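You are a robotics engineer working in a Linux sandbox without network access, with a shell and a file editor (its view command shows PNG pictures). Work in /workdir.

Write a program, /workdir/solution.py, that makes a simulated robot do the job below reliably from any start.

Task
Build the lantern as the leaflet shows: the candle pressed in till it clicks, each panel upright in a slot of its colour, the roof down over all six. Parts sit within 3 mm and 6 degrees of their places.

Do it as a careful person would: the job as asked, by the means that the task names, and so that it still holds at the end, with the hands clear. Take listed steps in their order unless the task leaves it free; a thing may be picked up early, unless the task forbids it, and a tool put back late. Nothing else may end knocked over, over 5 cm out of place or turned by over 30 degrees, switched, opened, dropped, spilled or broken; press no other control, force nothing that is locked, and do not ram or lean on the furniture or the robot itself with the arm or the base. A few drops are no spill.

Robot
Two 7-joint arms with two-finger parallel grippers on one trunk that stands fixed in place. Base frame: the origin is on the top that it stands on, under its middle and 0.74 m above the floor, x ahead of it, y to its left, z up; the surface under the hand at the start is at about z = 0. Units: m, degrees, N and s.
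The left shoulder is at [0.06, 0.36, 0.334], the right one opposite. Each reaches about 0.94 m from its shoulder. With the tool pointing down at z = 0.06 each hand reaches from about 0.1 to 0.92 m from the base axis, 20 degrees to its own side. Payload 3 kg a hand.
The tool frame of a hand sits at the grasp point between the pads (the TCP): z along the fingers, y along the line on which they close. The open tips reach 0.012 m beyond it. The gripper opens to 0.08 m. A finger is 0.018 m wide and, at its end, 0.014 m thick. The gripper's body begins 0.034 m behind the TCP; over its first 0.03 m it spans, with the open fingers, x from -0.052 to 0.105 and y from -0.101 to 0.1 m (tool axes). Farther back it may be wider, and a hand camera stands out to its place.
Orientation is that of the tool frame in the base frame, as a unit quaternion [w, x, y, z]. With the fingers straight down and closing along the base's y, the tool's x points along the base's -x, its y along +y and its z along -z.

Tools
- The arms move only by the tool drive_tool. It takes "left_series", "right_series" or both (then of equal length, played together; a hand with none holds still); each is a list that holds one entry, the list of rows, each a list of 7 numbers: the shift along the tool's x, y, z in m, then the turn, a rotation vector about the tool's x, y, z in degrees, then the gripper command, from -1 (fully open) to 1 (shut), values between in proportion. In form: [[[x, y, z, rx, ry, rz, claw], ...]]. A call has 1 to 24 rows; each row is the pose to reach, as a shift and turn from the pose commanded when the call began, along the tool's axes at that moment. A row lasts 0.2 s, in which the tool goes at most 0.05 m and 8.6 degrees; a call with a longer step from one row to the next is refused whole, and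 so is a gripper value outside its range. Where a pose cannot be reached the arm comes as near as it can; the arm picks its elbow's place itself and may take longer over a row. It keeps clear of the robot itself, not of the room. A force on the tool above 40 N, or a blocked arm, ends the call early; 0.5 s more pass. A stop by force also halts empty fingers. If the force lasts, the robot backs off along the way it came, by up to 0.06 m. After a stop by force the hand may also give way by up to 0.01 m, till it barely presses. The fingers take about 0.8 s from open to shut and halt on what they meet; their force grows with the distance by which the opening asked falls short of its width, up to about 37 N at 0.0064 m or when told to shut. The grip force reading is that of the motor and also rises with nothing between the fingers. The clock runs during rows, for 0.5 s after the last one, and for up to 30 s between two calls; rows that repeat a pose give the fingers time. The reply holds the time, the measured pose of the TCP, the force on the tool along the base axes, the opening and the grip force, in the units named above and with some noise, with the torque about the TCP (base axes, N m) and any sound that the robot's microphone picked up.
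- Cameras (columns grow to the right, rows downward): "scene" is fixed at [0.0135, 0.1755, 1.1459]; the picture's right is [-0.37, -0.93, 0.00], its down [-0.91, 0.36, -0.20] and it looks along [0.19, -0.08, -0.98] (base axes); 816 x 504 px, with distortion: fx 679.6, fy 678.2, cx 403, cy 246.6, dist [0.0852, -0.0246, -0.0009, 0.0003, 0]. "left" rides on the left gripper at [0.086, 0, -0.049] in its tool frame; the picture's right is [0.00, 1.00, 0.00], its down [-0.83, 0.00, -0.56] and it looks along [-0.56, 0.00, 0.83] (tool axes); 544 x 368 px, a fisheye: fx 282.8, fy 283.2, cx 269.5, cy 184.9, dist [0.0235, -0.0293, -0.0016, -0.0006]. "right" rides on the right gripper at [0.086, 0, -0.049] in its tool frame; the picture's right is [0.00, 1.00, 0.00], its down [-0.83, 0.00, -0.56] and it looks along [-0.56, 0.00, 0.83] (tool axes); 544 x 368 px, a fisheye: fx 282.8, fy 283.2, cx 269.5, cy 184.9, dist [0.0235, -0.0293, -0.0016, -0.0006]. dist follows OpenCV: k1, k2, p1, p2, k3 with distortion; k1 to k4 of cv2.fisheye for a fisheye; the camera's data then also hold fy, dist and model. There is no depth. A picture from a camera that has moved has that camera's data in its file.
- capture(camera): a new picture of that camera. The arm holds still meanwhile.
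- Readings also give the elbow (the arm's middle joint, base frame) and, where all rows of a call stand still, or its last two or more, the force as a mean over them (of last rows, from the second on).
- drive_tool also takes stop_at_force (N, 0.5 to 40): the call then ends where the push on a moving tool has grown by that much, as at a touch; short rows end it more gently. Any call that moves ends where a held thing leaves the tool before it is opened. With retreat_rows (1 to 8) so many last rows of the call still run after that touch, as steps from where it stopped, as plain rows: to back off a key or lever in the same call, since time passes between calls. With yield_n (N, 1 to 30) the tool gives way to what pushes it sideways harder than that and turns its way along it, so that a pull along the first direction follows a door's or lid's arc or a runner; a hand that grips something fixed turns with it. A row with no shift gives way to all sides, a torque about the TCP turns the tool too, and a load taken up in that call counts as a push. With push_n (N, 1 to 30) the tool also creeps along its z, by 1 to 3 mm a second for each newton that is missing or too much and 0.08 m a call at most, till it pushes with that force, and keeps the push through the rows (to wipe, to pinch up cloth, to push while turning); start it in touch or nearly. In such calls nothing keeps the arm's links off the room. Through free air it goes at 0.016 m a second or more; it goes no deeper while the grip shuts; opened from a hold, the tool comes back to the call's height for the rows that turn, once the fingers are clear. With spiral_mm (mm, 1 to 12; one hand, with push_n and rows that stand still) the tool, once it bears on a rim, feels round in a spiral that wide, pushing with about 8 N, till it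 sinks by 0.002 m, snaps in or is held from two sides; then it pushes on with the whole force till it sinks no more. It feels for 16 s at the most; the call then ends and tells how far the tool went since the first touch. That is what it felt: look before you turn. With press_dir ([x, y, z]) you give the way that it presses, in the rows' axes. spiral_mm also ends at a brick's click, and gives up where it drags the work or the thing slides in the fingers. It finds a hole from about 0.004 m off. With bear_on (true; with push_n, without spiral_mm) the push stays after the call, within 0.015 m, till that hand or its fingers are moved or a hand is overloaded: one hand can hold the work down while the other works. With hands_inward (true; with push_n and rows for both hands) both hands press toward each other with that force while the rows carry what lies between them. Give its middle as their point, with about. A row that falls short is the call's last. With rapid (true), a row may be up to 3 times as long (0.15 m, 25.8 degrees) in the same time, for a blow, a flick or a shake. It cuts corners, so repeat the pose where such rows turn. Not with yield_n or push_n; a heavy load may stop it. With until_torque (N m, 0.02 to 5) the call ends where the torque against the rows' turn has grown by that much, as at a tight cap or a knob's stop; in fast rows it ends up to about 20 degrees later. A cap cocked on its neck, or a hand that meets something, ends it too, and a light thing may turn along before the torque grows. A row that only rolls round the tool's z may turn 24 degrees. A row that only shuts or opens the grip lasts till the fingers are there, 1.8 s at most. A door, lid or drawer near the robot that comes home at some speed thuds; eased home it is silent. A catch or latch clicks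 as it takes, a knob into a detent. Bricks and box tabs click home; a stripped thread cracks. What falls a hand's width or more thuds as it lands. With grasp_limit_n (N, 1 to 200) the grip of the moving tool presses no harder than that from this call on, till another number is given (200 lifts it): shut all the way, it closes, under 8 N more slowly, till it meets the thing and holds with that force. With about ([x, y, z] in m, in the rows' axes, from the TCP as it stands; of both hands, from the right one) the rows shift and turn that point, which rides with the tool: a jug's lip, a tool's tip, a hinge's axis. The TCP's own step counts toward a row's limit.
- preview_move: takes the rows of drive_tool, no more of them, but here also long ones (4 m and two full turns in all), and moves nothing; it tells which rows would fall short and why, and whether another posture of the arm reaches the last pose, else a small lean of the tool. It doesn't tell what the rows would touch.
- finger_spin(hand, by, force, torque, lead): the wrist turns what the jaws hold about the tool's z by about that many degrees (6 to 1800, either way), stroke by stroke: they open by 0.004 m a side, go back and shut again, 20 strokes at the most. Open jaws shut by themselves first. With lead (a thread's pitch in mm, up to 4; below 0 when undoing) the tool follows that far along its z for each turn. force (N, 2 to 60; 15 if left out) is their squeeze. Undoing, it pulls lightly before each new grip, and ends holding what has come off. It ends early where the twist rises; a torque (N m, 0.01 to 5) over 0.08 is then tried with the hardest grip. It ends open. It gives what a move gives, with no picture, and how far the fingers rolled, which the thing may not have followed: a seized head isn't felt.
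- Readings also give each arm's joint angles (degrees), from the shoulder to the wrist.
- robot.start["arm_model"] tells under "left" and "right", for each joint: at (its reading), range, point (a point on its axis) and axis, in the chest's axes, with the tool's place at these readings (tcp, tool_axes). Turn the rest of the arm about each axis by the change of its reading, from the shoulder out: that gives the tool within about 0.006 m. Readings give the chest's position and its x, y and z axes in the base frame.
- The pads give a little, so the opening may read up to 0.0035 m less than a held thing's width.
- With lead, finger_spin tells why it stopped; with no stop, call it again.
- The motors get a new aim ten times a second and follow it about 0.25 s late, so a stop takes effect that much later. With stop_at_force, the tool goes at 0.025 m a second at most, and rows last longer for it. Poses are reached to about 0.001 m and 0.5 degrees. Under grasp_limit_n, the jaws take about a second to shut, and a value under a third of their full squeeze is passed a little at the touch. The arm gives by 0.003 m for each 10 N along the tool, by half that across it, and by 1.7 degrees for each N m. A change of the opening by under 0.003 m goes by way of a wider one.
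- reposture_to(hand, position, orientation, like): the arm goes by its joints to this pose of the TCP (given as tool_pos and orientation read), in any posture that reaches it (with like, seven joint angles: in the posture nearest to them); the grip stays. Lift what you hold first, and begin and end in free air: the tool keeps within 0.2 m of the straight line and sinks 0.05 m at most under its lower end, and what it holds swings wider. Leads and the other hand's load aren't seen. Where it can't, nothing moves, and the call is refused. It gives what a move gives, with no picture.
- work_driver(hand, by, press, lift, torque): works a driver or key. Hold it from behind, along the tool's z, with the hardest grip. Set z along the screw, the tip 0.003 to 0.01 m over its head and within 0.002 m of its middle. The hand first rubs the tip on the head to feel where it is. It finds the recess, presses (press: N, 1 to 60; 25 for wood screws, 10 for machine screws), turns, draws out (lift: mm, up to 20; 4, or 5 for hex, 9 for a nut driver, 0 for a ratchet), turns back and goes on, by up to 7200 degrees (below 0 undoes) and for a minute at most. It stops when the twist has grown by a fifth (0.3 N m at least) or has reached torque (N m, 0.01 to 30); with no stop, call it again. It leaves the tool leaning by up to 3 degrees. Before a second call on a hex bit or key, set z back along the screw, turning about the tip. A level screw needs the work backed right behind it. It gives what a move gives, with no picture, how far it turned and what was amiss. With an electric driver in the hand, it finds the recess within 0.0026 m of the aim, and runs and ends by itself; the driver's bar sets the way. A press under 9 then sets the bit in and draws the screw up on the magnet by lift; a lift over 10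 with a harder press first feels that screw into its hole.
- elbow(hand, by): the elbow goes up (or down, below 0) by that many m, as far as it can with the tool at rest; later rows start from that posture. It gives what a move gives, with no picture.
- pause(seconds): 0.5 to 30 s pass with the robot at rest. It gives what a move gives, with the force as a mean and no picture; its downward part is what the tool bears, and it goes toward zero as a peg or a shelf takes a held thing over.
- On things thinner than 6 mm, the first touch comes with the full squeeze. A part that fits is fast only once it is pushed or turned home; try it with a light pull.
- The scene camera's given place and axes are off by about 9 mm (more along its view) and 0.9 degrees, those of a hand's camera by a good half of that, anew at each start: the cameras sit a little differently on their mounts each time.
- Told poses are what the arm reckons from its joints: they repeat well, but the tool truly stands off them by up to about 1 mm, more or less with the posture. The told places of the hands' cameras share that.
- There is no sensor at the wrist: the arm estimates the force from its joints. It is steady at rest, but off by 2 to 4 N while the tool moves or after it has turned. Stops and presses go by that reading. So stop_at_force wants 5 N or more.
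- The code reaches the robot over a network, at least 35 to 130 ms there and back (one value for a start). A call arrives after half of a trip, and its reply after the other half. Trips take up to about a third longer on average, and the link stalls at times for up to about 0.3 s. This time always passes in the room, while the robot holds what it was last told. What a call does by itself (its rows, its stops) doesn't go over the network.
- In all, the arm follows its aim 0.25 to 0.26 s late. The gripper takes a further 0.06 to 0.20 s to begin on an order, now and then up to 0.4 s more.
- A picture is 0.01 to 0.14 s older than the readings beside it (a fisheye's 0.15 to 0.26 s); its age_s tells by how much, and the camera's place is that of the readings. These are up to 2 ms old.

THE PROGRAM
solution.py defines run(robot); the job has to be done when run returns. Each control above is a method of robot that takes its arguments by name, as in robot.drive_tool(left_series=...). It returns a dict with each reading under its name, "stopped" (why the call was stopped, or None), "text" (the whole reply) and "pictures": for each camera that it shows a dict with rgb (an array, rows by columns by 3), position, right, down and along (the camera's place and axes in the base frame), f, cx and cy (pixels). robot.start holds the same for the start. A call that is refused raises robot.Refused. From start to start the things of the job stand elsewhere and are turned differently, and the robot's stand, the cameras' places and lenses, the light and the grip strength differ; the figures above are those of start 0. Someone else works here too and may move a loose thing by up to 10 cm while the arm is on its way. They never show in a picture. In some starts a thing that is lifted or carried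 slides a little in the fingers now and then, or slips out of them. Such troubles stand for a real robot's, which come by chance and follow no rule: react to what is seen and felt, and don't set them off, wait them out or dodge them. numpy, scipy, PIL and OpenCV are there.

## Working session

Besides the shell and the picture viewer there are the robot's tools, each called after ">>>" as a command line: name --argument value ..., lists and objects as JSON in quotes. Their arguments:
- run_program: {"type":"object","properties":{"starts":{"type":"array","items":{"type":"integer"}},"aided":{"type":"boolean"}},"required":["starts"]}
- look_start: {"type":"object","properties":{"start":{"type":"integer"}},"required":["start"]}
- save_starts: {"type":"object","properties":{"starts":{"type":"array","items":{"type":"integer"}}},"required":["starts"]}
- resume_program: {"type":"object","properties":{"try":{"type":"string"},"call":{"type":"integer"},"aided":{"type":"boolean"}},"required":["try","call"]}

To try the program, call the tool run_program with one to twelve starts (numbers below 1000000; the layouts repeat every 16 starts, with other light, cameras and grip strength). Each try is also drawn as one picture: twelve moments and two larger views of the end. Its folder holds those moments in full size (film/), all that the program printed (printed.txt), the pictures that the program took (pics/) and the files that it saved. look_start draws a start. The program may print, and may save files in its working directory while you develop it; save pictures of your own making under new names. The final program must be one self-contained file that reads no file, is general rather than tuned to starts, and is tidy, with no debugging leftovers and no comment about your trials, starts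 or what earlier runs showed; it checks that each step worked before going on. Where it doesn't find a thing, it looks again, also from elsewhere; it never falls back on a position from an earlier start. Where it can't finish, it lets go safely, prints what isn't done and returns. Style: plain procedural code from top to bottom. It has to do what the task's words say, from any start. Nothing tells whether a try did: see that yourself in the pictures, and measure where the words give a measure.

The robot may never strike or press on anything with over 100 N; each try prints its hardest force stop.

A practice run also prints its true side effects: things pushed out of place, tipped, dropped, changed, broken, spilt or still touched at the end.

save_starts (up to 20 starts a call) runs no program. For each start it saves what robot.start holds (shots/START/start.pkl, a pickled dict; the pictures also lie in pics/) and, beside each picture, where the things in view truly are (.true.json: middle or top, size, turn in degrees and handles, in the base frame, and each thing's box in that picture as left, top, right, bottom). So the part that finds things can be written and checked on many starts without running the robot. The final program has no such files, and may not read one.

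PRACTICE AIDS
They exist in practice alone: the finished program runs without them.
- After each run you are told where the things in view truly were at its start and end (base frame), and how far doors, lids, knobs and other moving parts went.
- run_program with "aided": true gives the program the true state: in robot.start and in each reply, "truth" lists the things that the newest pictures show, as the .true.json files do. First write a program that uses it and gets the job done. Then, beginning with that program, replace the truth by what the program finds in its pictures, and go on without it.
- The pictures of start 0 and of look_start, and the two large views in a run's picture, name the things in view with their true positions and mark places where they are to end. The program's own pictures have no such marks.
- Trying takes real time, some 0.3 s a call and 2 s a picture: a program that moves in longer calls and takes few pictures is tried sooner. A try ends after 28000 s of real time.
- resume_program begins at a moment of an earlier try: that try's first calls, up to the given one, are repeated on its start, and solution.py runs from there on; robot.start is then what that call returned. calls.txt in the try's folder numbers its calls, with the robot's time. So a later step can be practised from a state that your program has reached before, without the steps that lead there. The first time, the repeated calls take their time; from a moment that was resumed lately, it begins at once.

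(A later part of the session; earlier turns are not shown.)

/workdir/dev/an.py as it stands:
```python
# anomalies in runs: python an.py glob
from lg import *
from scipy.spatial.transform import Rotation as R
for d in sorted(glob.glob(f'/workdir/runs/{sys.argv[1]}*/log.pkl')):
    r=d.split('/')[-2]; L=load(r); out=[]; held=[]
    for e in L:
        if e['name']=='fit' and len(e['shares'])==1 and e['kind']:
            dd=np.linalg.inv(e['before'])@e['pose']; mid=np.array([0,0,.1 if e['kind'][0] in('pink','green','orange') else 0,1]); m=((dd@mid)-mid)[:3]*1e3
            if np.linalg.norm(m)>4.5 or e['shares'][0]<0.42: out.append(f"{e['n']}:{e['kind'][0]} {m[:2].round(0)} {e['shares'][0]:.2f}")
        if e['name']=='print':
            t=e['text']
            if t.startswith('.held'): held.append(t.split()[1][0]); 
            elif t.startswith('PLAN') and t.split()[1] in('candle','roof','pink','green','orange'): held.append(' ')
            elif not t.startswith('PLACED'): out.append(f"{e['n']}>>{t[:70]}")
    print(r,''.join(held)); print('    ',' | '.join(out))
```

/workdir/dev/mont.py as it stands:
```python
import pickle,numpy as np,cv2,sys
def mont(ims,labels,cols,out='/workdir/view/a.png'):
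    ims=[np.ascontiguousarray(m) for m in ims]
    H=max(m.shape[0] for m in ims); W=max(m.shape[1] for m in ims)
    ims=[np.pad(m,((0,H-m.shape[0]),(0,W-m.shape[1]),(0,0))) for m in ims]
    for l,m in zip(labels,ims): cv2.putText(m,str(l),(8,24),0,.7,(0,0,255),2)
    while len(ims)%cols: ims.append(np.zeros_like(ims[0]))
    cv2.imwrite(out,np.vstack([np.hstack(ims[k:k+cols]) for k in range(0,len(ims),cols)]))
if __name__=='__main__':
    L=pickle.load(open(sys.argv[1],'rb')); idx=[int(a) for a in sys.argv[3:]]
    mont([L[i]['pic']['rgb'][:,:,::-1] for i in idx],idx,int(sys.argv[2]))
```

>>> run_program --starts '[123,124,125,126,127,129]'

```text
start 123: the program ran to its end; ended at 378 s after 229 calls; force stops 0; side effects: none; picture: runs/033_start123/film.png
truly, at the start (base frame, m): lantern base middle [0.35, -0.149, 0.012], turned 59.0 degrees; pink panel middle [0.257, 0.079, 0.064], turned -107.0 degrees; orange panel middle [0.308, 0.243, 0.064], turned -107.0 degrees; green panel middle [0.4, 0.293, 0.064], turned -92.0 degrees; pink panel middle [0.396, 0.207, 0.064], turned -92.0 degrees; orange panel middle [0.393, 0.121, 0.064], turned -92.0 degrees; green panel middle [0.283, 0.161, 0.064], turned -107.0 degrees; lantern roof middle [0.245, -0.355, 0.034], turned -175.0 degrees; battery candle middle [0.127, -0.077, 0.02], turned -146.0 degrees; leaflet middle [0.578, -0.078, 0.133], turned -94.0 degrees; candle carton middle [0.64, 0.385, 0.035], turned -84.0 degrees; panel holder middle [0.396, 0.207, 0.012], turned -92.0 degrees; lantern kit carton middle [0.63, -0.545, 0.075], turned -94.0 degrees; panel holder middle [0.283, 0.161, 0.012], turned -107.0 degrees
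truly, at the end (base frame, m): lantern base middle [0.35, -0.149, 0.012], turned 59.0 degrees; pink panel middle [0.257, 0.079, 0.064], turned -107.0 degrees; orange panel middle [0.308, 0.243, 0.064], turned -107.0 degrees; green panel middle [0.4, 0.293, 0.064], turned -92.0 degrees; pink panel middle [0.396, 0.207, 0.064], turned -92.0 degrees; orange panel middle [0.393, 0.121, 0.064], turned -92.0 degrees; green panel middle [0.283, 0.161, 0.064], turned -107.0 degrees; lantern roof middle [0.245, -0.355, 0.034], turned -175.0 degrees; battery candle middle [0.039, -0.072, 0.02], turned -139.0 degrees; salt cup middle [0.28, 0.85, 0.018], turned -90.0 degrees; chili cup middle [0.37, 0.835, 0.018], turned -90.0 degrees; cardamom cup middle [0.26, 0.945, 0.018], turned -90.0 degrees; turmeric cup middle [0.35, 0.925, 0.018], turned -90.0 degrees; panel holder middle [0.283, 0.161, 0.012], turned -107.0 degrees; mustard seed cup middle [0.35, 1.015, 0.018], turned -90.0 degrees; cumin cup middle [0.435, 0.965, 0.018], turned -90.0 degrees
[55] the candle is not where it was
[79] neither hand can get the candle
[105] neither hand can get the candle
[129] neither hand can get the candle
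[155] neither hand can get the candle
[179] neither hand can get the candle
[205] neither hand can get the candle
[229] neither hand can get the candle
[229] Not done: the candle, the orange panel, the pink panel, the green panel, the orange panel, the pink panel, the green panel, the roof.
calls 229 wall 334 began 15:47:23 built 0

start 124: the program ran to its end; ended at 456 s after 255 calls; force stops 0; side effects: none; picture: runs/033_start124/film.png
truly, at the start (base frame, m): lantern base middle [0.279, -0.161, 0.012], turned 167.0 degrees; pink panel middle [0.21, -0.018, 0.064], turned -70.0 degrees; orange panel middle [0.153, 0.144, 0.064], turned -70.0 degrees; green panel middle [0.402, 0.206, 0.064], turned -99.0 degrees; pink panel middle [0.388, 0.121, 0.064], turned -99.0 degrees; orange panel middle [0.374, 0.036, 0.064], turned -99.0 degrees; green panel middle [0.182, 0.063, 0.064], turned -70.0 degrees; lantern roof middle [0.254, -0.474, 0.034], turned 166.0 degrees; battery candle middle [0.376, -0.333, 0.02], turned -84.0 degrees; leaflet middle [0.598, -0.211, 0.133], turned -87.0 degrees; candle carton middle [0.64, 0.335, 0.035], turned -84.0 degrees; panel holder middle [0.388, 0.121, 0.012], turned -99.0 degrees; lantern kit carton middle [0.63, -0.595, 0.075], turned -94.0 degrees
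truly, at the end (base frame, m): lantern base middle [0.279, -0.162, 0.012], turned 168.0 degrees; pink panel middle [0.29, -0.111, 0.064], turned -12.0 degrees; orange panel middle [0.318, -0.198, 0.064], turned -132.0 degrees; green panel middle [0.329, -0.146, 0.064], turned -72.0 degrees; pink panel middle [0.269, -0.214, 0.064], turned 168.0 degrees; orange panel middle [0.24, -0.127, 0.064], turned -132.0 degrees; green panel middle [0.229, -0.178, 0.064], turned -72.0 degrees; lantern roof middle [0.28, -0.162, 0.147], turned -132.0 degrees; salt cup middle [0.28, 0.8, 0.018], turned -90.0 degrees; cardamom cup middle [0.26, 0.895, 0.018], turned -90.0 degrees; panel holder middle [0.181, 0.063, 0.012], turned -71.0 degrees; chili cup middle [0.37, 0.785, 0.018], turned -90.0 degrees; turmeric cup middle [0.35, 0.875, 0.018], turned -90.0 degrees; mustard seed cup middle [0.35, 0.965, 0.018], turned -90.0 degrees; panel holder middle [0.389, 0.121, 0.012], turned -100.0 degrees; cumin cup middle [0.435, 0.915, 0.018], turned -90.0 degrees
calls 255 wall 378 began 15:47:23 built 8

start 125: the program ran to its end; ended at 479 s after 275 calls; force stops 0; side effects: none; picture: runs/033_start125/film.png
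truly, at the start (base frame, m): lantern base middle [0.349, -0.195, 0.012], turned 97.0 degrees; pink panel middle [0.272, 0.057, 0.064], turned -89.0 degrees; orange panel middle [0.27, 0.229, 0.064], turned -89.0 degrees; green panel middle [0.39, 0.157, 0.064], turned -77.0 degrees; pink panel middle [0.409, 0.073, 0.064], turned -77.0 degrees; orange panel middle [0.428, -0.011, 0.064], turned -77.0 degrees; green panel middle [0.271, 0.143, 0.064], turned -89.0 degrees; lantern roof middle [0.217, -0.394, 0.034], turned -93.0 degrees; battery candle middle [0.172, -0.025, 0.02], turned 55.0 degrees; leaflet middle [0.604, -0.217, 0.133], turned -91.0 degrees; panel holder middle [0.409, 0.073, 0.012], turned -77.0 degrees; candle carton middle [0.64, 0.335, 0.035], turned -84.0 degrees; panel holder middle [0.271, 0.143, 0.012], turned -89.0 degrees; lantern kit carton middle [0.63, -0.595, 0.075], turned -94.0 degrees
truly, at the end (base frame, m): lantern base middle [0.347, -0.195, 0.012], turned 97.0 degrees; orange panel middle [0.368, -0.147, 0.064], turned 157.0 degrees; green panel middle [0.316, -0.152, 0.064], turned -143.0 degrees; pink panel middle [0.295, -0.2, 0.064], turned -83.0 degrees; orange panel middle [0.326, -0.243, 0.064], turned -23.0 degrees; green panel middle [0.378, -0.237, 0.064], turned -143.0 degrees; lantern roof middle [0.347, -0.195, 0.147], turned -143.0 degrees; leaflet middle [0.604, -0.217, 0.133], turned -91.0 degrees; panel holder middle [0.41, 0.073, 0.012], turned -77.0 degrees; cardamom box middle [0.32, -1.115, 0.01], turned -96.0 degrees; lantern kit carton middle [0.63, -0.595, 0.075], turned -94.0 degrees; gift card carton middle [0.64, -0.945, 0.055], turned -86.0 degrees; panel holder middle [0.269, 0.143, 0.012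], turned -89.0 degrees
calls 275 wall 404 began 15:47:54 built 8

start 126: the program ran to its end; ended at 486 s after 266 calls; force stops 0; side effects: none; picture: runs/033_start126/film.png
truly, at the start (base frame, m): lantern base middle [0.221, -0.119, 0.012], turned -53.0 degrees; pink panel middle [0.243, 0.074, 0.064], turned -79.0 degrees; orange panel middle [0.211, 0.243, 0.064], turned -79.0 degrees; green panel middle [0.418, 0.155, 0.064], turned -79.0 degrees; pink panel middle [0.434, 0.071, 0.064], turned -79.0 degrees; orange panel middle [0.45, -0.014, 0.064], turned -79.0 degrees; green panel middle [0.227, 0.159, 0.064], turned -79.0 degrees; lantern roof middle [0.359, -0.457, 0.034], turned -137.0 degrees; battery candle middle [0.207, -0.256, 0.02], turned 173.0 degrees; leaflet middle [0.599, -0.165, 0.133], turned -90.0 degrees; candle carton middle [0.64, 0.335, 0.035], turned -84.0 degrees; panel holder middle [0.434, 0.071, 0.012], turned -79.0 degrees; lantern kit carton middle [0.63, -0.595, 0.075], turned -94.0 degrees
truly, at the end (base frame, m): lantern base middle [0.223, -0.117, 0.012], turned -53.0 degrees; pink panel middle [0.181, -0.149, 0.064], turned -53.0 degrees; orange panel middle [0.217, -0.065, 0.064], turned 7.0 degrees; green panel middle [0.271, -0.138, 0.064], turned -113.0 degrees; pink panel middle [0.265, -0.086, 0.064], turned -53.0 degrees; orange panel middle [0.229, -0.17, 0.064], turned -173.0 degrees; green panel middle [0.175, -0.097, 0.064], turned -113.0 degrees; lantern roof middle [0.224, -0.117, 0.147], turned -53.0 degrees; battery candle middle [0.223, -0.117, 0.026], turned -177.0 degrees; salt cup middle [0.28, 0.8, 0.018], turned -90.0 degrees; chili cup middle [0.37, 0.785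, 0.018], turned -90.0 degrees; turmeric cup middle [0.35, 0.875, 0.018], turned -90.0 degrees; cardamom cup middle [0.26, 0.895, 0.018], turned -90.0 degrees; cumin cup middle [0.435, 0.915, 0.018], turned -90.0 degrees; panel holder middle [0.226, 0.159, 0.012], turned -80.0 degrees; panel holder middle [0.434, 0.071, 0.012], turned -80.0 degrees
calls 266 wall 404 began 15:47:22 built 8

start 127: the program ran to its end; ended at 518 s after 277 calls; force stops 0; side effects: none; picture: runs/033_start127/film.png
truly, at the start (base frame, m): lantern base middle [0.29, -0.243, 0.012], turned -166.0 degrees; pink panel middle [0.157, -0.073, 0.064], turned -77.0 degrees; orange panel middle [0.117, 0.094, 0.064], turned -77.0 degrees; green panel middle [0.268, 0.185, 0.064], turned -71.0 degrees; pink panel middle [0.296, 0.104, 0.064], turned -71.0 degrees; orange panel middle [0.324, 0.023, 0.064], turned -71.0 degrees; green panel middle [0.137, 0.01, 0.064], turned -77.0 degrees; lantern roof middle [0.221, -0.515, 0.034], turned 33.0 degrees; battery candle middle [0.132, -0.223, 0.02], turned 129.0 degrees; lantern kit carton middle [0.58, -0.645, 0.075], turned -94.0 degrees; leaflet middle [0.554, -0.218, 0.133], turned -89.0 degrees; panel holder middle [0.296, 0.104, 0.012], turned -71.0 degrees; candle carton middle [0.59, 0.285, 0.035], turned -84.0 degrees
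truly, at the end (base frame, m): lantern base middle [0.316, -0.245, 0.012], turned -167.0 degrees; pink panel middle [0.305, -0.194, 0.064], turned 13.0 degrees; orange panel middle [0.366, -0.261, 0.064], turned 73.0 degrees; green panel middle [0.354, -0.209, 0.064], turned -47.0 degrees; pink panel middle [0.328, -0.296, 0.064], turned -167.0 degrees; orange panel middle [0.266, -0.229, 0.064], turned -107.0 degrees; green panel middle [0.278, -0.281, 0.064], turned -47.0 degrees; lantern roof middle [0.316, -0.245, 0.147], turned 73.0 degrees; battery candle middle [0.316, -0.245, 0.026], turned 142.0 degrees; leaflet middle [0.554, -0.218, 0.133], turned -89.0 degrees; panel holder middle [0.137, 0.01, 0.012], turned -76.0 degrees; panel holder middle [0.298, 0.105, 0.012], turned -71.0 degrees
calls 277 wall 445 began 15:47:57 built 8

start 129: the program ran to its end; ended at 562 s after 311 calls; force stops 0; side effects: none; picture: runs/033_start129/film.png
truly, at the start (base frame, m): lantern base middle [0.27, -0.077, 0.012], turned 100.0 degrees; pink panel middle [0.14, 0.003, 0.064], turned -90.0 degrees; orange panel middle [0.138, 0.175, 0.064], turned -90.0 degrees; green panel middle [0.291, 0.244, 0.064], turned -85.0 degrees; pink panel middle [0.299, 0.158, 0.064], turned -85.0 degrees; orange panel middle [0.306, 0.073, 0.064], turned -85.0 degrees; green panel middle [0.139, 0.089, 0.064], turned -90.0 degrees; lantern roof middle [0.231, -0.32, 0.034], turned -148.0 degrees; battery candle middle [0.299, -0.474, 0.02], turned -98.0 degrees; leaflet middle [0.559, -0.159, 0.133], turned -91.0 degrees; candle carton middle [0.59, 0.335, 0.035], turned -84.0 degrees; lantern kit carton middle [0.58, -0.595, 0.075], turned -94.0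 degrees; panel holder middle [0.299, 0.158, 0.012], turned -85.0 degrees
truly, at the end (base frame, m): lantern base middle [0.27, -0.076, 0.012], turned 100.0 degrees; pink panel middle [0.218, -0.085, 0.064], turned -80.0 degrees; orange panel middle [0.288, -0.027, 0.064], turned 160.0 degrees; green panel middle [0.237, -0.036, 0.064], turned -141.0 degrees; pink panel middle [0.322, -0.068, 0.064], turned -81.0 degrees; orange panel middle [0.252, -0.126, 0.064], turned -20.0 degrees; green panel middle [0.304, -0.117, 0.064], turned -140.0 degrees; lantern roof middle [0.271, -0.077, 0.147], turned -141.0 degrees; panel holder middle [0.139, 0.089, 0.012], turned -89.0 degrees; panel holder middle [0.298, 0.158, 0.012], turned -85.0 degrees; lantern kit carton middle [0.58, -0.595, 0.075], turned -94.0 degrees; leaflet middle [0.559, -0.159, 0.133], turned -91.0 degrees; gift card carton middle [0.59, -0.945, 0.055], turned -86.0 degrees; cardamom box middle [0.27, -1.115, 0.01], turned -96.0 degrees; saffron box middle [0.15, -1.095, 0.01], turned -82.0 degrees
[60] the candle is not where it was
[174] the right arm refused to move: it found no way there; nothing moved
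[176] the right arm refused to move: it found no way there; nothing moved
calls 311 wall 466 began 15:47:24 built 8
```

View /workdir/runs/033_start123/film.png

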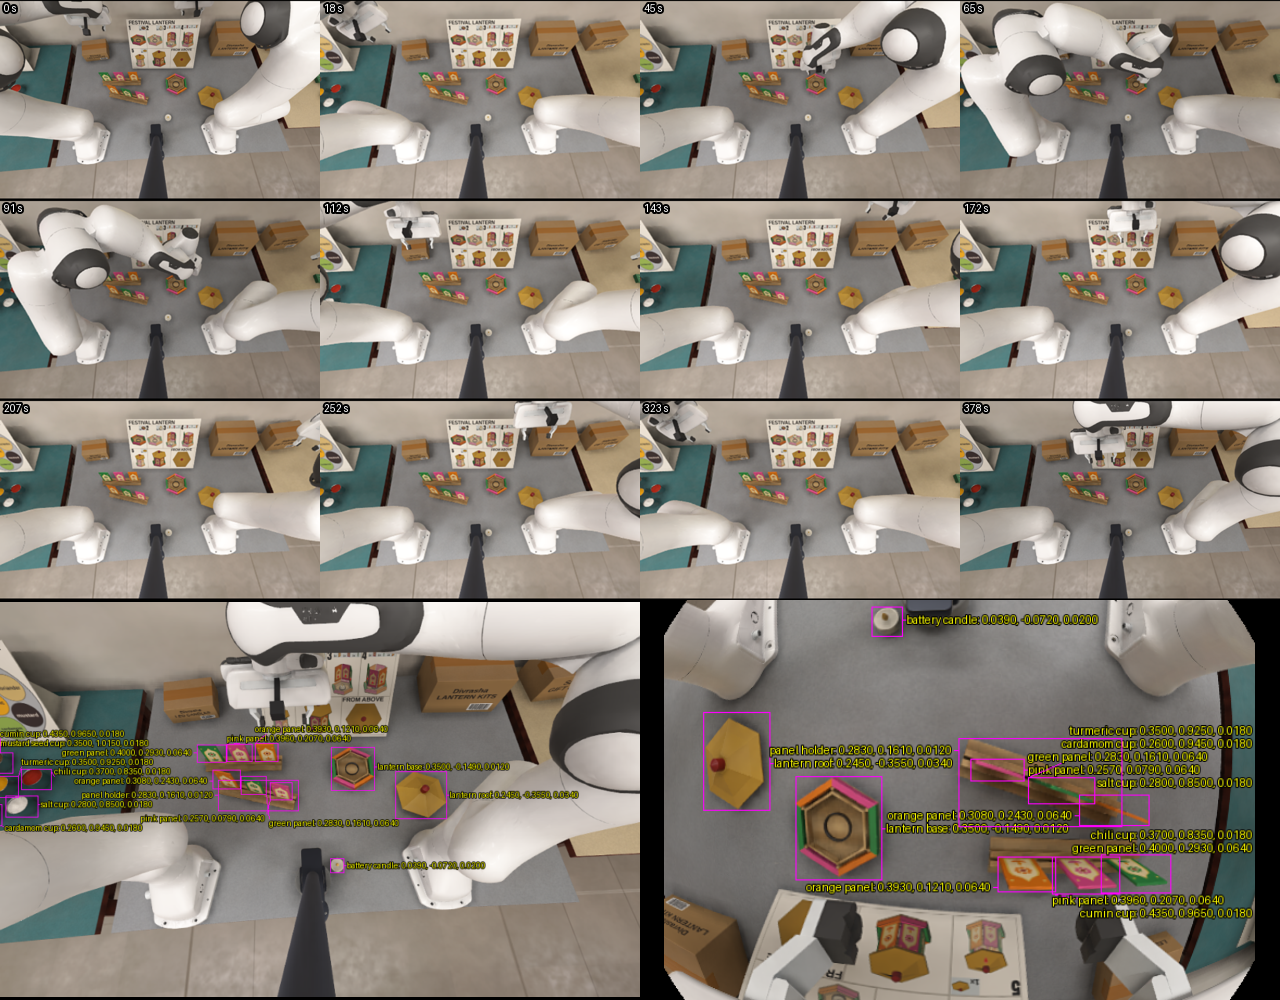

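```bash
cd /workdir/dev; python an.py 033; cat lg.py; python lg.py 033_start123 40 110 | cut -c1-220
```

```text
033_start123         
     55:candle [0. 0.] 0.00 | 55>>the candle is not where it was | 79>>neither hand can get the candle | 105>>neither hand can get the candle | 129>>neither hand can get the candle | 155>>neither hand can get the candle | 179>>neither hand can get the candle | 205>>neither hand can get the candle | 229>>neither hand can get the candle | 229>>Not done: the candle, the orange panel, the pink panel, the green pane
033_start124  c o p g o p g r
     
033_start125  c o p g o p g r
     239:roof [11. -6.] 0.67
033_start126  c oo p g o p g r
     
033_start127  c o p g o p g r
     74>>PLAN drag base [ 0.2  0.2 20.   0.2  0.2  0.2] [0.025 0.   ] 0 3.8 | 263:roof [-0. -0.] 0.91
033_start129   c o p gg o p g r
     60:candle [0. 0.] 0.00 | 60>>the candle is not where it was | 174>>the right arm refused to move: it found no way there; nothing moved | 176>>the right arm refused to move: it found no way there; nothing moved
from lib import *
def load(run):
    d=glob.glob(f'/workdir/runs/{run}/log.pkl')[0]; return pickle.load(open(d,'rb'))['log']
def vw(S,e):
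    pic=dict(e['pic'],rgb=cv2.imdecode(e['jpg'],1)); h=e['args']['camera']; a=e['arms'][h]
    S.MOUNT.update(e['mount']); v=S.make_view(h,pic,a['pose'],a['opening']); v['tool']=a['pose']; v['arm']=a; v['e']=e
    return v
def cap(L,n): return [e for e in L if e['n']==n and e['name']=='capture'][0]
def restore(S,e):
    S.THINGS.clear(); S.MOUNT.update(e['mount'])
    for t in e['things']:
        x=S.add_thing(t['kind'],t['pose'],None if t['kind'] in S.SHAPES else [S.solid(t['corners'],spacing=9)]); x['seat']=t['seat']; x['fallen']=t.get('fallen',False)
def show(L,a=0,b=9999,moves=True):
    for e in L:
        if not a<=e['n']<=b: continue
        if e['name']=='print': print(e['n'],'   >>',e['text'])
        elif e['name']=='fit':
            d=np.linalg.inv(e['before'])@e['pose']; from scipy.spatial.transform import Rotation as R
            print(e['n'],'   fit',e['kind'],(e['pose'][:3,3]*1e3).round(1),yaw(e['pose']),'d',(d[:3,3]*1e3).round(1),R.from_matrix(d[:3,:3]).as_rotvec(degrees=True).round(1),e['shares'].round(2))
        elif 'refused' in e: print(e['n'],e['name'],'REFUSED',e['refused'])
        elif e['name']=='capture':
            if moves: print(e['n'],'capture',e['args']['camera'])
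        elif moves or e['odd'] or e['reply']['stopped']:
            r=e['reply']; h=e['args'].get('hand') or ('left' if 'left_series' in e['args'] else 'right')
            print(e['n'],e['name'][:5],h[0],r[h+'_tool_pos'],'F',r[h+'_ft_force'],'op',r[h+'_opening'],'t',r['clock'],r['stopped'] or '',' | '.join(e['odd'])[:220])
if __name__=='__main__':
    L=load(sys.argv[1]); a=sys.argv[2:]
    if a and a[0]=='pics':
        S=build('ab'); ns=list(map(int,a[2:])); mont([cv2.imdecode(cap(L,n)['jpg'],1)[:,:,::-1] for n in ns],ns,int(a[1]))
    elif a: show(L,int(a[0]),int(a[1]))
    else: show(L,moves=False)
40 repos l [0.3482, -0.1428, 0.1774] F [-0.2, 4.6, -2.9] op 0.08 t 65.1  head pan, tilt: [-4.3, 67.0]
41 pause r [0.2291, -0.7776, 0.2922] F [-2.7, 1.7, -1.7] op 0.08 t 66.1  head pan, tilt: [-4.3, 67.0]
42 capture left
43 repos l [0.3408, -0.1562, 0.1122] F [-0.8, -1.3, 0.3] op 0.08 t 69.8  head pan, tilt: [-4.3, 67.0]
44 pause r [0.2291, -0.7776, 0.2922] F [-2.9, 1.5, -1.4] op 0.08 t 70.8  head pan, tilt: [-4.3, 67.0]
45 capture left
46 repos r [0.2922, -0.782, 0.2582] F [-2.4, -0.3, -0.3] op 0.08 t 73.2  head pan, tilt: [-4.3, 67.0]
47 repos l [0.3556, -0.1607, 0.1743] F [0.7, 3.8, -3.7] op 0.08 t 77.8  head pan, tilt: [-4.3, 67.0]
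48 repos l [0.3711, -0.1646, 0.1367] F [0.9, 4.1, -3.1] op 0.08 t 81.3  head pan, tilt: [-4.3, 67.0]
49 pause r [0.2919, -0.782, 0.2583] F [-1.3, -0.9, -0.5] op 0.08 t 82.4  head pan, tilt: [-4.3, 67.0]
50 capture left
50    fit ['base'] [ 349.4 -148.8    0. ] 59.3 d [3.4 0.4 0. ] [-0.  -0.  -0.7] [0.78 0.76 0.63 0.67 0.83 0.83]
50    fit ['base'] [ 349.5 -148.8   -0. ] 59.5 d [ 0.1 -1.7 -0. ] [-0.  -0.  -0.5] [0.68 0.81 0.8  0.69 0.75 0.81]
50    fit ['roof'] [ 244.6 -354.1   -0. ] 5.3 d [-1.4 -2.1 -0. ] [-0.   0.   5.3] [0.   0.94 0.95 1.   1.   1.  ]
50    fit ['holder'] [396.3 206.9  -0. ] 87.5 d [ 0.9  3.7 -0. ] [ 0.  -0.  -2.5] [0.64 0.64 0.36 0.59 0.64 0.47]
50    fit ['holder'] [282.4 161.5  -0. ] 72.7 d [ 0.3  3.9 -0. ] [-0.   0.   0.7] [0.61 0.53 0.59 0.51 0.53 0.64]
50    fit ['candle'] [126.6 -76.   -0. ] 0.0 d [-1.4 -0.  -0. ] [0. 0. 0.] [0.71 0.61 0.71 0.76 0.68 1.  ]
50    fit ['green'] [400.  292.3   6. ] 87.4 d [-3.7  0.  -0. ] [-0.  -0.  -0.1] [0.71 0.44 0.71 0.   0.32 0.62]
50    fit ['green'] [282.5 161.6   6. ] 72.7 d [-0.2 -0.1 -0. ] [ 0.2 -0.   0. ] [0.18 0.36 0.77 0.   0.46 0.36]
50    fit ['pink'] [395.5 207.1   6.1] 87.5 d [-5.1  0.8  0.1] [ 0.6  0.1 -0. ] [0.48 0.63 0.82 0.   0.47 0.71]
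50    fit ['pink'] [257.2  79.4   6.1] 73.2 d [-0.2 -0.3  0.1] [ 0.1 -0.1  0.5] [0.37 0.56 0.87 0.17 0.6  0.62]
50    fit ['orange'] [392.6 121.1   6. ] 87.3 d [-3.2 -0.1  0. ] [ 0.1  0.1 -0.1] [0.69 0.82 0.99 0.17 0.62 0.93]
50    fit ['orange'] [308.2 243.6   6. ] 72.8 d [ 1.7 -0.3  0. ] [-0.1 -0.   0.1] [0.64 0.82 0.63 0.   0.7  0.3 ]
50    >> PLAN candle [ 0.127 -0.076] left 1.8
51 drive l [0.3712, -0.1645, 0.1369] F [1.0, 4.9, -3.3] op 0.0529 t 91.4  head pan, tilt: [-4.3, 67.0]
52 repos l [0.1271, -0.0756, 0.1679] F [0.8, 2.9, -3.8] op 0.0529 t 93.8  head pan, tilt: [-4.3, 67.0]
53 drive l [0.1267, -0.0765, 0.0667] F [0.7, -0.4, -0.3] op 0.0529 t 98.6  head pan, tilt: [-4.3, 67.0]
54 pause r [0.2919, -0.782, 0.2583] F [-0.5, -0.5, -0.7] op 0.08 t 99.7  head pan, tilt: [-4.3, 67.0]
55 capture left
55    fit ['candle'] [126.6 -76.   -0. ] 0.0 d [0. 0. 0.] [0. 0. 0.] [0.]
55    >> the candle is not where it was
56 drive l [0.1259, -0.0756, 0.3] F [0.6, 0.9, -0.3] op 0.0529 t 102.0  head pan, tilt: [-4.3, 67.0]
57 drive l [0.1259, -0.0757, 0.2999] F [0.6, 0.0, -0.5] op 0.08 t 103.2  head pan, tilt: [-4.3, 67.0]
58 repos l [0.4152, 0.1903, 0.3778] F [-0.3, -0.2, -1.7] op 0.08 t 106.2  head pan, tilt: [-4.3, 67.0]
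59 repos l [0.3599, 0.5406, 0.3601] F [-2.3, -3.5, 2.1] op 0.08 t 108.7  head pan, tilt: [-4.3, 67.0]
60 pause r [0.2919, -0.782, 0.2583] F [0.5, 0.0, -1.2] op 0.08 t 109.7  head pan, tilt: [-4.3, 67.0]
61 capture left
62 repos l [0.3805, 0.2197, 0.3603] F [-2.2, -3.3, 2.4] op 0.08 t 111.8  head pan, tilt: [-4.3, 67.0]
63 pause r [0.292, -0.782, 0.2583] F [0.4, -0.4, -0.8] op 0.08 t 112.9  head pan, tilt: [-4.3, 67.0]
64 capture left
65 repos l [0.3001, -0.0406, 0.3605] F [-2.0, -2.5, 2.2] op 0.08 t 114.7  head pan, tilt: [-4.3, 67.0]
66 pause r [0.2918, -0.7821, 0.2583] F [0.5, -0.6, -1.1] op 0.08 t 115.8  head pan, tilt: [-4.3, 67.0]
67 capture left
68 repos l [0.5145, 0.4101, 0.3699] F [0.3, -4.4, 3.2] op 0.08 t 118.4  head pan, tilt: [-4.3, 67.0]
69 repos l [0.2291, 0.777, 0.2917] F [1.0, -3.9, 5.4] op 0.08 t 120.2  head pan, tilt: [-4.3, 67.0]
70 repos r [0.3478, -0.661, 0.3755] F [1.6, -1.8, -0.8] op 0.08 t 122.6  head pan, tilt: [-4.3, 67.0]
71 repos r [0.3604, -0.5393, 0.3598] F [1.9, -3.6, 3.2] op 0.08 t 124.9  head pan, tilt: [-4.3, 67.0]
72 pause r [0.3604, -0.5394, 0.36] F [2.2, -3.5, 3.0] op 0.08 t 126.0  head pan, tilt: [-4.3, 67.0]
73 capture right
74 repos r [0.3803, -0.2207, 0.3597] F [2.6, -2.7, 3.6] op 0.08 t 128.8  head pan, tilt: [-4.3, 67.0]
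75 pause r [0.3803, -0.2207, 0.3596] F [2.7, -2.7, 3.7] op 0.08 t 129.8  head pan, tilt: [-4.3, 67.0]
76 capture right
77 repos r [0.2998, 0.0398, 0.3602] F [1.5, -2.9, 3.3] op 0.08 t 131.7  head pan, tilt: [-4.3, 67.0]
78 pause r [0.3001, 0.0393, 0.3602] F [1.2, -2.7, 3.2] op 0.08 t 132.7  head pan, tilt: [-4.3, 67.0]
79 capture right
79    fit ['base'] [ 349.4 -148.8   -0. ] 59.4 d [ 0.7  1.1 -0. ] [-0.  -0.  -0.6] [0.   0.7  0.71 0.69 0.71 0.73]
79    fit ['roof'] [ 244.5 -354.2   -0. ] 5.4 d [-1.5 -2.2 -0. ] [-0.   0.   5.4] [0.   1.   0.99 1.   1.   0.99]
79    fit ['holder'] [282.4 161.3  -0. ] 72.7 d [-1.7  3.2 -0. ] [-0.   0.   0.7] [0.54 0.61 0.67 0.59 0.51 0.62]
79    fit ['holder'] [396.3 207.3  -0. ] 87.5 d [ 5.3  1.7 -0. ] [ 0.  -0.  -2.5] [0.52 0.5  0.44 0.64 0.63 0.49]
79    fit ['candle'] [ 38.2 -70.8  -0. ] -0.0 d [-1.8 -0.8 -0. ] [ 0. -0. -0.] [0.05 0.61 0.7  0.69 0.82 0.79]
79    fit ['green'] [399.3 292.5   6. ] 87.2 d [-3.4  0.8  0. ] [ 0.3 -0.  -0.3] [0.71 0.72 0.53 0.   0.   0.62]
79    fit ['green'] [281.6 162.2   6. ] 73.1 d [ 4.5  1.  -0. ] [0.5 0.  0.4] [0.38 0.39 0.28 0.   0.37 0.32]
79    fit ['pink'] [395.2 207.    6. ] 87.1 d [-1.1  1.1  0. ] [ 0.7  0.1 -0.4] [0.44 0.8  0.53 0.   0.4  0.77]
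79    fit ['pink'] [257.1  80.1   6. ] 73.7 d [-3.3 -0.1  0. ] [-0.1 -0.   1. ] [0.2  0.48 0.6  0.   0.53 0.72]
79    fit ['orange'] [391.9 121.7   6. ] 86.9 d [-2.6  0.6  0. ] [ 0.5 -0.  -0.6] [0.4  0.66 0.87 0.   0.48 0.94]
79    fit ['orange'] [307.7 243.5   6. ] 73.6 d [ 1.4  0.4 -0. ] [-0.1  0.1  1. ] [0.54 0.86 0.69 0.   0.61 0.36]
79    >> PLAN candle [ 0.038 -0.071] left inf
79    >> neither hand can get the candle
80 repos r [0.5137, -0.4104, 0.368] F [0.3, -1.6, -0.3] op 0.08 t 142.9  head pan, tilt: [-4.3, 67.0]
81 repos r [0.2288, -0.7779, 0.2916] F [-0.4, 1.1, -1.7] op 0.08 t 144.9  head pan, tilt: [-4.3, 67.0]
82 repos l [0.3613, 0.6239, 0.3495] F [-0.1, -4.4, 3.3] op 0.08 t 147.5  head pan, tilt: [-4.3, 67.0]
83 repos l [0.4001, 0.4399, 0.3598] F [-1.4, -3.2, 2.5] op 0.08 t 149.2  head pan, tilt: [-4.3, 67.0]
84 pause r [0.2289, -0.7777, 0.2917] F [-1.1, 0.4, -0.8] op 0.08 t 150.3  head pan, tilt: [-4.3, 67.0]
85 capture left
86 repos l [0.355, 0.2745, 0.4075] F [-2.4, -3.3, 2.4] op 0.08 t 152.3  head pan, tilt: [-4.3, 67.0]
87 repos l [0.3995, 0.0999, 0.3599] F [-1.8, -3.2, 1.1] op 0.08 t 153.8  head pan, tilt: [-4.3, 67.0]
88 pause r [0.2298, -0.7773, 0.2918] F [-1.1, -0.2, -0.6] op 0.08 t 154.9  head pan, tilt: [-4.3, 67.0]
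89 capture left
90 repos l [0.2493, 0.0705, 0.3598] F [0.1, -2.6, 3.6] op 0.08 t 156.6  head pan, tilt: [-4.3, 67.0]
91 pause r [0.2297, -0.7772, 0.2918] F [-1.2, -0.3, -0.5] op 0.08 t 157.7  head pan, tilt: [-4.3, 67.0]
92 capture left
93 repos l [0.4568, 0.3994, 0.3576] F [-0.5, -4.3, 3.8] op 0.08 t 160.3  head pan, tilt: [-4.3, 67.0]
94 repos l [0.2309, 0.7777, 0.292] F [1.4, -3.8, 4.7] op 0.08 t 162.9  head pan, tilt: [-4.3, 67.0]
95 repos r [0.3626, -0.6236, 0.3489] F [0.0, -2.3, 1.2] op 0.08 t 164.9  head pan, tilt: [-4.3, 67.0]
96 repos r [0.4002, -0.4406, 0.36] F [2.5, -3.3, 2.3] op 0.08 t 167.4  head pan, tilt: [-4.3, 67.0]
97 pause r [0.4002, -0.4406, 0.36] F [2.6, -3.2, 2.3] op 0.08 t 168.5  head pan, tilt: [-4.3, 67.0]
98 capture right
99 repos r [0.3552, -0.275, 0.4075] F [3.9, -3.6, 1.5] op 0.08 t 170.6  head pan, tilt: [-4.3, 67.0]
100 repos r [0.3999, -0.1004, 0.3599] F [1.5, -3.7, 2.5] op 0.08 t 172.1  head pan, tilt: [-4.3, 67.0]
101 pause r [0.3999, -0.1005, 0.3599] F [1.2, -3.4, 2.5] op 0.08 t 173.1  head pan, tilt: [-4.3, 67.0]
102 capture right
103 repos r [0.2499, -0.0708, 0.3602] F [3.1, -1.9, 0.8] op 0.08 t 174.8  head pan, tilt: [-4.3, 67.0]
104 pause r [0.2502, -0.0707, 0.3601] F [3.0, -2.0, 0.6] op 0.08 t 175.9  head pan, tilt: [-4.3, 67.0]
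105 capture right
105    fit ['base'] [ 349.6 -148.8   -0. ] 59.4 d [-0.9 -0.1 -0. ] [-0.  -0.  -0.6] [0.69 0.75 0.81 0.68 0.77 0.84]
105    fit ['roof'] [ 244.6 -354.    -0. ] 5.3 d [-1.4 -4.  -0. ] [-0.   0.   5.3] [0.   0.94 0.95 0.99 1.   1.  ]
105    fit ['holder'] [396.3 207.   -0. ] 87.5 d [ 3.   3.7 -0. ] [ 0.  -0.  -2.5] [0.63 0.63 0.37 0.57 0.64 0.41]
105    fit ['holder'] [282.4 161.4  -0. ] 72.7 d [ 0.2  3.8 -0. ] [-0.   0.   0.7] [0.61 0.5  0.6  0.49 0.54 0.63]
105    fit ['candle'] [ 38.1 -70.9  -0. ] -0.0 d [ 0.1  1.1 -0. ] [-0. -0. -0.] [0.47 0.76 0.82 0.72 0.74 0.25]
105    fit ['green'] [400.5 292.6   6. ] 87.5 d [-3.4 -0.4 -0. ] [-0.2 -0.  -0. ] [0.69 0.49 0.71 0.   0.29 0.62]
105    fit ['green'] [282.7 161.8   6. ] 72.7 d [ 0.1 -0.1 -0. ] [ 0.2 -0.  -0. ] [0.13 0.41 0.72 0.   0.37 0.47]
105    fit ['pink'] [395.8 207.    6.1] 87.6 d [-5.2  0.5  0.1] [0.4 0.1 0.1] [0.52 0.54 0.82 0.   0.48 0.69]
105    fit ['pink'] [257.2  79.4   6.1] 73.3 d [ 1.7 -0.2  0.1] [ 0.1 -0.   0.6] [0.48 0.49 0.94 0.17 0.62 0.71]
105    fit ['orange'] [393.4 121.1   6.1] 87.2 d [-3.2 -0.9  0.1] [-0.3  0.1 -0.2] [0.68 0.77 0.99 0.1  0.69 0.91]
105    fit ['orange'] [308.1 243.6   6. ] 73.1 d [ 3.6 -0.1  0. ] [-0.   0.   0.3] [0.63 0.83 0.62 0.   0.71 0.36]
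105    >> PLAN candle [ 0.038 -0.071] left inf
105    >> neither hand can get the candle
106 repos r [0.4563, -0.4016, 0.4079] F [0.4, 0.2, 0.0] op 0.08 t 185.6  head pan, tilt: [-4.3, 67.0]
107 repos r [0.2303, -0.7778, 0.2922] F [-2.3, 0.3, -1.4] op 0.08 t 188.2  head pan, tilt: [-4.3, 67.0]
108 repos l [0.322, 0.6632, 0.3481] F [0.0, -3.1, 2.4] op 0.08 t 190.8  head pan, tilt: [-4.3, 67.0]
109 repos l [0.3597, 0.5402, 0.36] F [-2.0, -2.8, 2.3] op 0.08 t 192.6  head pan, tilt: [-4.3, 67.0]
110 pause r [0.2303, -0.7777, 0.2923] F [-1.7, 0.4, -0.7] op 0.08 t 193.6  head pan, tilt: [-4.3, 67.0]
```

```bash
cd /workdir/dev; grep -l preview_move *.py; for f in $(grep -l preview_move *.py | head -8); do echo "== $f"; cat $f | head -60; done; cat lib.py; cat reach.py | head -50
```

```text
e1.py
x4.py
== e1.py
def run(robot):
    print(os.getcwd(), os.listdir('.'), os.path.exists('/workdir/dev'), [a for a in dir(robot) if not a.startswith('_')])
    s = note(robot.start)
    print(type(s['truth']), s['truth'][:2] if isinstance(s['truth'], list) else list(s['truth']))
    B = np.array(truth(s, 'lantern base')[0]['centre'])
    C = np.array(truth(s, 'battery candle')[0]['centre'])
    F = np.array(truth(s, 'lantern roof')[0]['centre'])
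    r = move(robot, 'right', ST['right'][0] + [-0.05, 0, 0.12], down(0))
    print(r['text']); print(list(r))
    move(robot, 'right', [0.35, -0.3, 0.35], down(0))
    r = snap(robot, 'right', 'survey'); print(r['text']); print(list(r))
    print(robot.preview_move(right_series=[[[0.27, 0.14, 0.33, 0, 0, 0, -1]]]))
    for yaw, tilt, d in [(0, 34, 0.2), (0, 0, 0.16), (90, 0, 0.16), (90, -25, 0.18)]:
        look_at(robot, 'right', F, d, yaw, tilt, tag='roof')
    move(robot, 'right', [0.3, -0.3, 0.25], down(60))
    for yaw, tilt, d in [(60, 34, 0.16), (60, 0, 0.14), (100, 0, 0.14)]:
        look_at(robot, 'right', C, d, yaw, tilt, tag='candle')
    move(robot, 'right', [0.3, -0.1, 0.25], down(60))
    for yaw, tilt, d in [(60, 34, 0.25), (60, 34, 0.15), (0, 34, 0.15), (0, 0, 0.16), (30, 0, 0.16), (60, 0, 0.16), (90, 0, 0.16), (120, 0, 0.16), (120, 0, 0.25), (150, 0, 0.25)]:
        look_at(robot, 'right', B, d, yaw, tilt, tag='base')
    move(robot, 'right', [0.35, -0.35, 0.35], down(60))
    move(robot, 'left', [0.35, 0.3, 0.35], down(0))
    snap(robot, 'left', 'survey')
    snap(robot, 'scene', 'survey')
    P = np.array([0.378, 0.254, 0.10])
    for yaw, tilt, d in [(0, 0, 0.2), (-45, 0, 0.17), (-90, 0, 0.16), (-90, 34, 0.16)]:
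        look_at(robot, 'left', P, d, yaw, tilt, tag='panel')
    move(robot, 'left', [0.35, 0.15, 0.25], down(-90))
    for yaw, tilt, d in [(-90, 34, 0.2), (-60, 20, 0.2), (-120, 20, 0.2)]:
        look_at(robot, 'left', B, d, yaw, tilt, tag='base')
    save()
== x4.py

def run(robot):
    import pickle
    THINGS.clear()
    for hand in HANDS:
        ARMS[hand] = dict(model=load_model(hand, robot.start), claw=-1.0, load=None, shunned=[])
        MOUNT[hand] = np.zeros(6)
    take_readings(robot.start)
    rise(robot)
    g = unknown_ground(0.2)
    out = []
    rng = np.random.default_rng(1)
    for hand in ('right', 'left'):
        s = SIDE[hand]
        for yaw in (0, 60, 120, 180, 240, 300):
            try:
                reach(robot, hand, [[shift(0.3, 0.0, 0.3) @ downward(yaw, 0)]], THINGS)
            except Trouble as t:
                print(t); continue
            arm = ARMS[hand]
            for _ in range(22):
                target = [(0, 0), (0, 0), (0.06, -s * 0.36), (0.06, s * 0.36)][rng.integers(4)]
                a = np.radians(rng.uniform(-85, 85)) if target == (0, 0) else np.radians(-np.sign(target[1]) * rng.uniform(-10, 90))
                z = rng.choice([0.03, 0.07, 0.11, 0.16, 0.25]); dy = rng.uniform(-30, 30); tilt = rng.choice([0, 0, 0, 15, -15, 28, -28])
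                poses = [shift(target[0] + r * np.cos(a), target[1] + r * np.sin(a), z) @ downward(yaw + dy, tilt) for r in 0.28 - 0.01 * np.arange(24)]
                steps = [inverse(arm['pose']) @ p for p in poses]
                rows = [[*st[:3, 3].tolist(), *Rotation.from_matrix(st[:3, :3]).as_rotvec(degrees=True).tolist(), -1] for st in steps]
                try:
                    r = robot.preview_move(**{hand + '_series': [rows]})
                    out.append(dict(hand=hand, poses=poses, text=r['text'], joints={h: ARMS[h]['joints'] for h in HANDS}))
                except robot.Refused as e:
                    print(e)
    pickle.dump(out, open('prev.pkl', 'wb'))
    print(out[0]['text'])
import types,glob,numpy as np,cv2,pickle,json,os,sys
from mont import mont
np.set_printoptions(precision=3,suppress=True,linewidth=200)
def build(parts=None):
    S=types.ModuleType('S')
    src=''.join(open(f).read() for f in sorted(glob.glob('/workdir/src/[a-z]_*.py')) if parts is None or os.path.basename(f)[0] in parts)
    open('/tmp/S.py','w').write(src)
    exec(compile(src,'/tmp/S.py','exec'),S.__dict__)
    S.MOUNT.update(left=np.zeros(6),right=np.zeros(6))
    return S
def scene_px(p,pts):
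    R=np.array([p[k] for k in ('right','down','along')]); c=(np.array(pts)-p['position'])@R.T
    uv,_=cv2.projectPoints(c,np.zeros(3),np.zeros(3),np.array([[p['f'],0,p['cx']],[0,p['fy'],p['cy']],[0,0,1]]),np.array(p['dist']))
    return uv[:,0],c[:,2]
def view_of(S,hand,pic,opening=0.08,tool=None):
    from scipy.spatial.transform import Rotation as R
    pic={k:(np.array(v) if isinstance(v,list) else v) for k,v in pic.items()}
    if tool is None:
        cam=S.frame(pic['position'],R.from_matrix(np.array([pic[k] for k in ('right','down','along')]).T).as_matrix())
        C=S.frame([.086,0,-.049],R.from_matrix(np.array([[0,1,0],[-.827,0,-.562],[-.562,0,.827]]).T).as_matrix())
        tool=cam@np.linalg.inv(C)
    v=S.make_view(hand,pic,tool,opening); v['tool']=tool
    return v
def draw(S,view,items,zoom=2,crop=None,others=(),fingers=True):
    im=np.clip(view['image'][:,:,::-1],0,255).astype(np.uint8)
    im=cv2.resize(im,None,fx=zoom,fy=zoom,interpolation=cv2.INTER_CUBIC); allp=[]
    for shape,T in items:
        pts,uv,n,col=S.outline(view,shape,T,[(t['shape'],t['pose']) for t in others])
        if not len(uv): continue
        allp.append(uv); sh,found=S.find_edges(view,uv,n,col,2)
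        for p,s,f in zip(uv,sh,found):
            q=((p+0.5)*zoom-0.5)*16
            cv2.circle(im,(int(q[0]),int(q[1])),18,(255,255,0) if f and abs(s)<1.2 else (0,0,255),-1,cv2.LINE_AA,4)
    if fingers:
        for shape,T in view['fingers']:
            for part in shape: cv2.polylines(im,[cv2.convexHull((S.project(view,S.apply(T,part['corners']))*zoom).astype(np.int32))],True,(0,255,255),1)
    if crop and allp:
        uv=np.vstack(allp); x0,y0=(np.maximum(uv.min(0)-15,0)*zoom).astype(int); x1,y1=((uv.max(0)+15)*zoom).astype(int)
        im=im[y0:y1,x0:x1]; z=min(crop/im.shape[0],crop/im.shape[1]); im=cv2.resize(im,None,fx=z,fy=z)
    return im
def yaw(T): return round(float(np.degrees(np.arctan2(T[1,0],T[0,0]))),1)
from kin import *
import pickle,time
s=pickle.load(open('../shots/0/start.pkl','rb')); load_arms(s)
print(fk('right',np.radians([120.8, 68.0, -118.0, 173.8, 68.8, 79.8, -130.1]))[0], fk('right',np.radians([120.8, 68.0, -118.0, 173.8, 68.8, 79.8, -130.1]))[2][0])
rng=np.random.default_rng(0)
h='left'
lim=ARM[h]['lim']
for z in (0.015,0.06,0.11,0.2,0.27,0.35):
  for r in (0.16,0.18,0.2,0.22,0.24,0.26,0.28,0.3,0.33):
    p=np.array([0.06+r,0.36,z]); 
    out=[]
    seeds=rng.uniform(lim[:,0],lim[:,1],(300,7))
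    q,ok=ik(h,p,down(-45),seeds,60)
    P=fk(h,q)[2]
    if ok.any():
        el=P[ok,3]; k=np.argmax(el[:,2])
        print(z,r,ok.sum(),'best elbow',el[k].round(2),np.degrees(q[ok][k]).round())
    else: print(z,r,'none')
```

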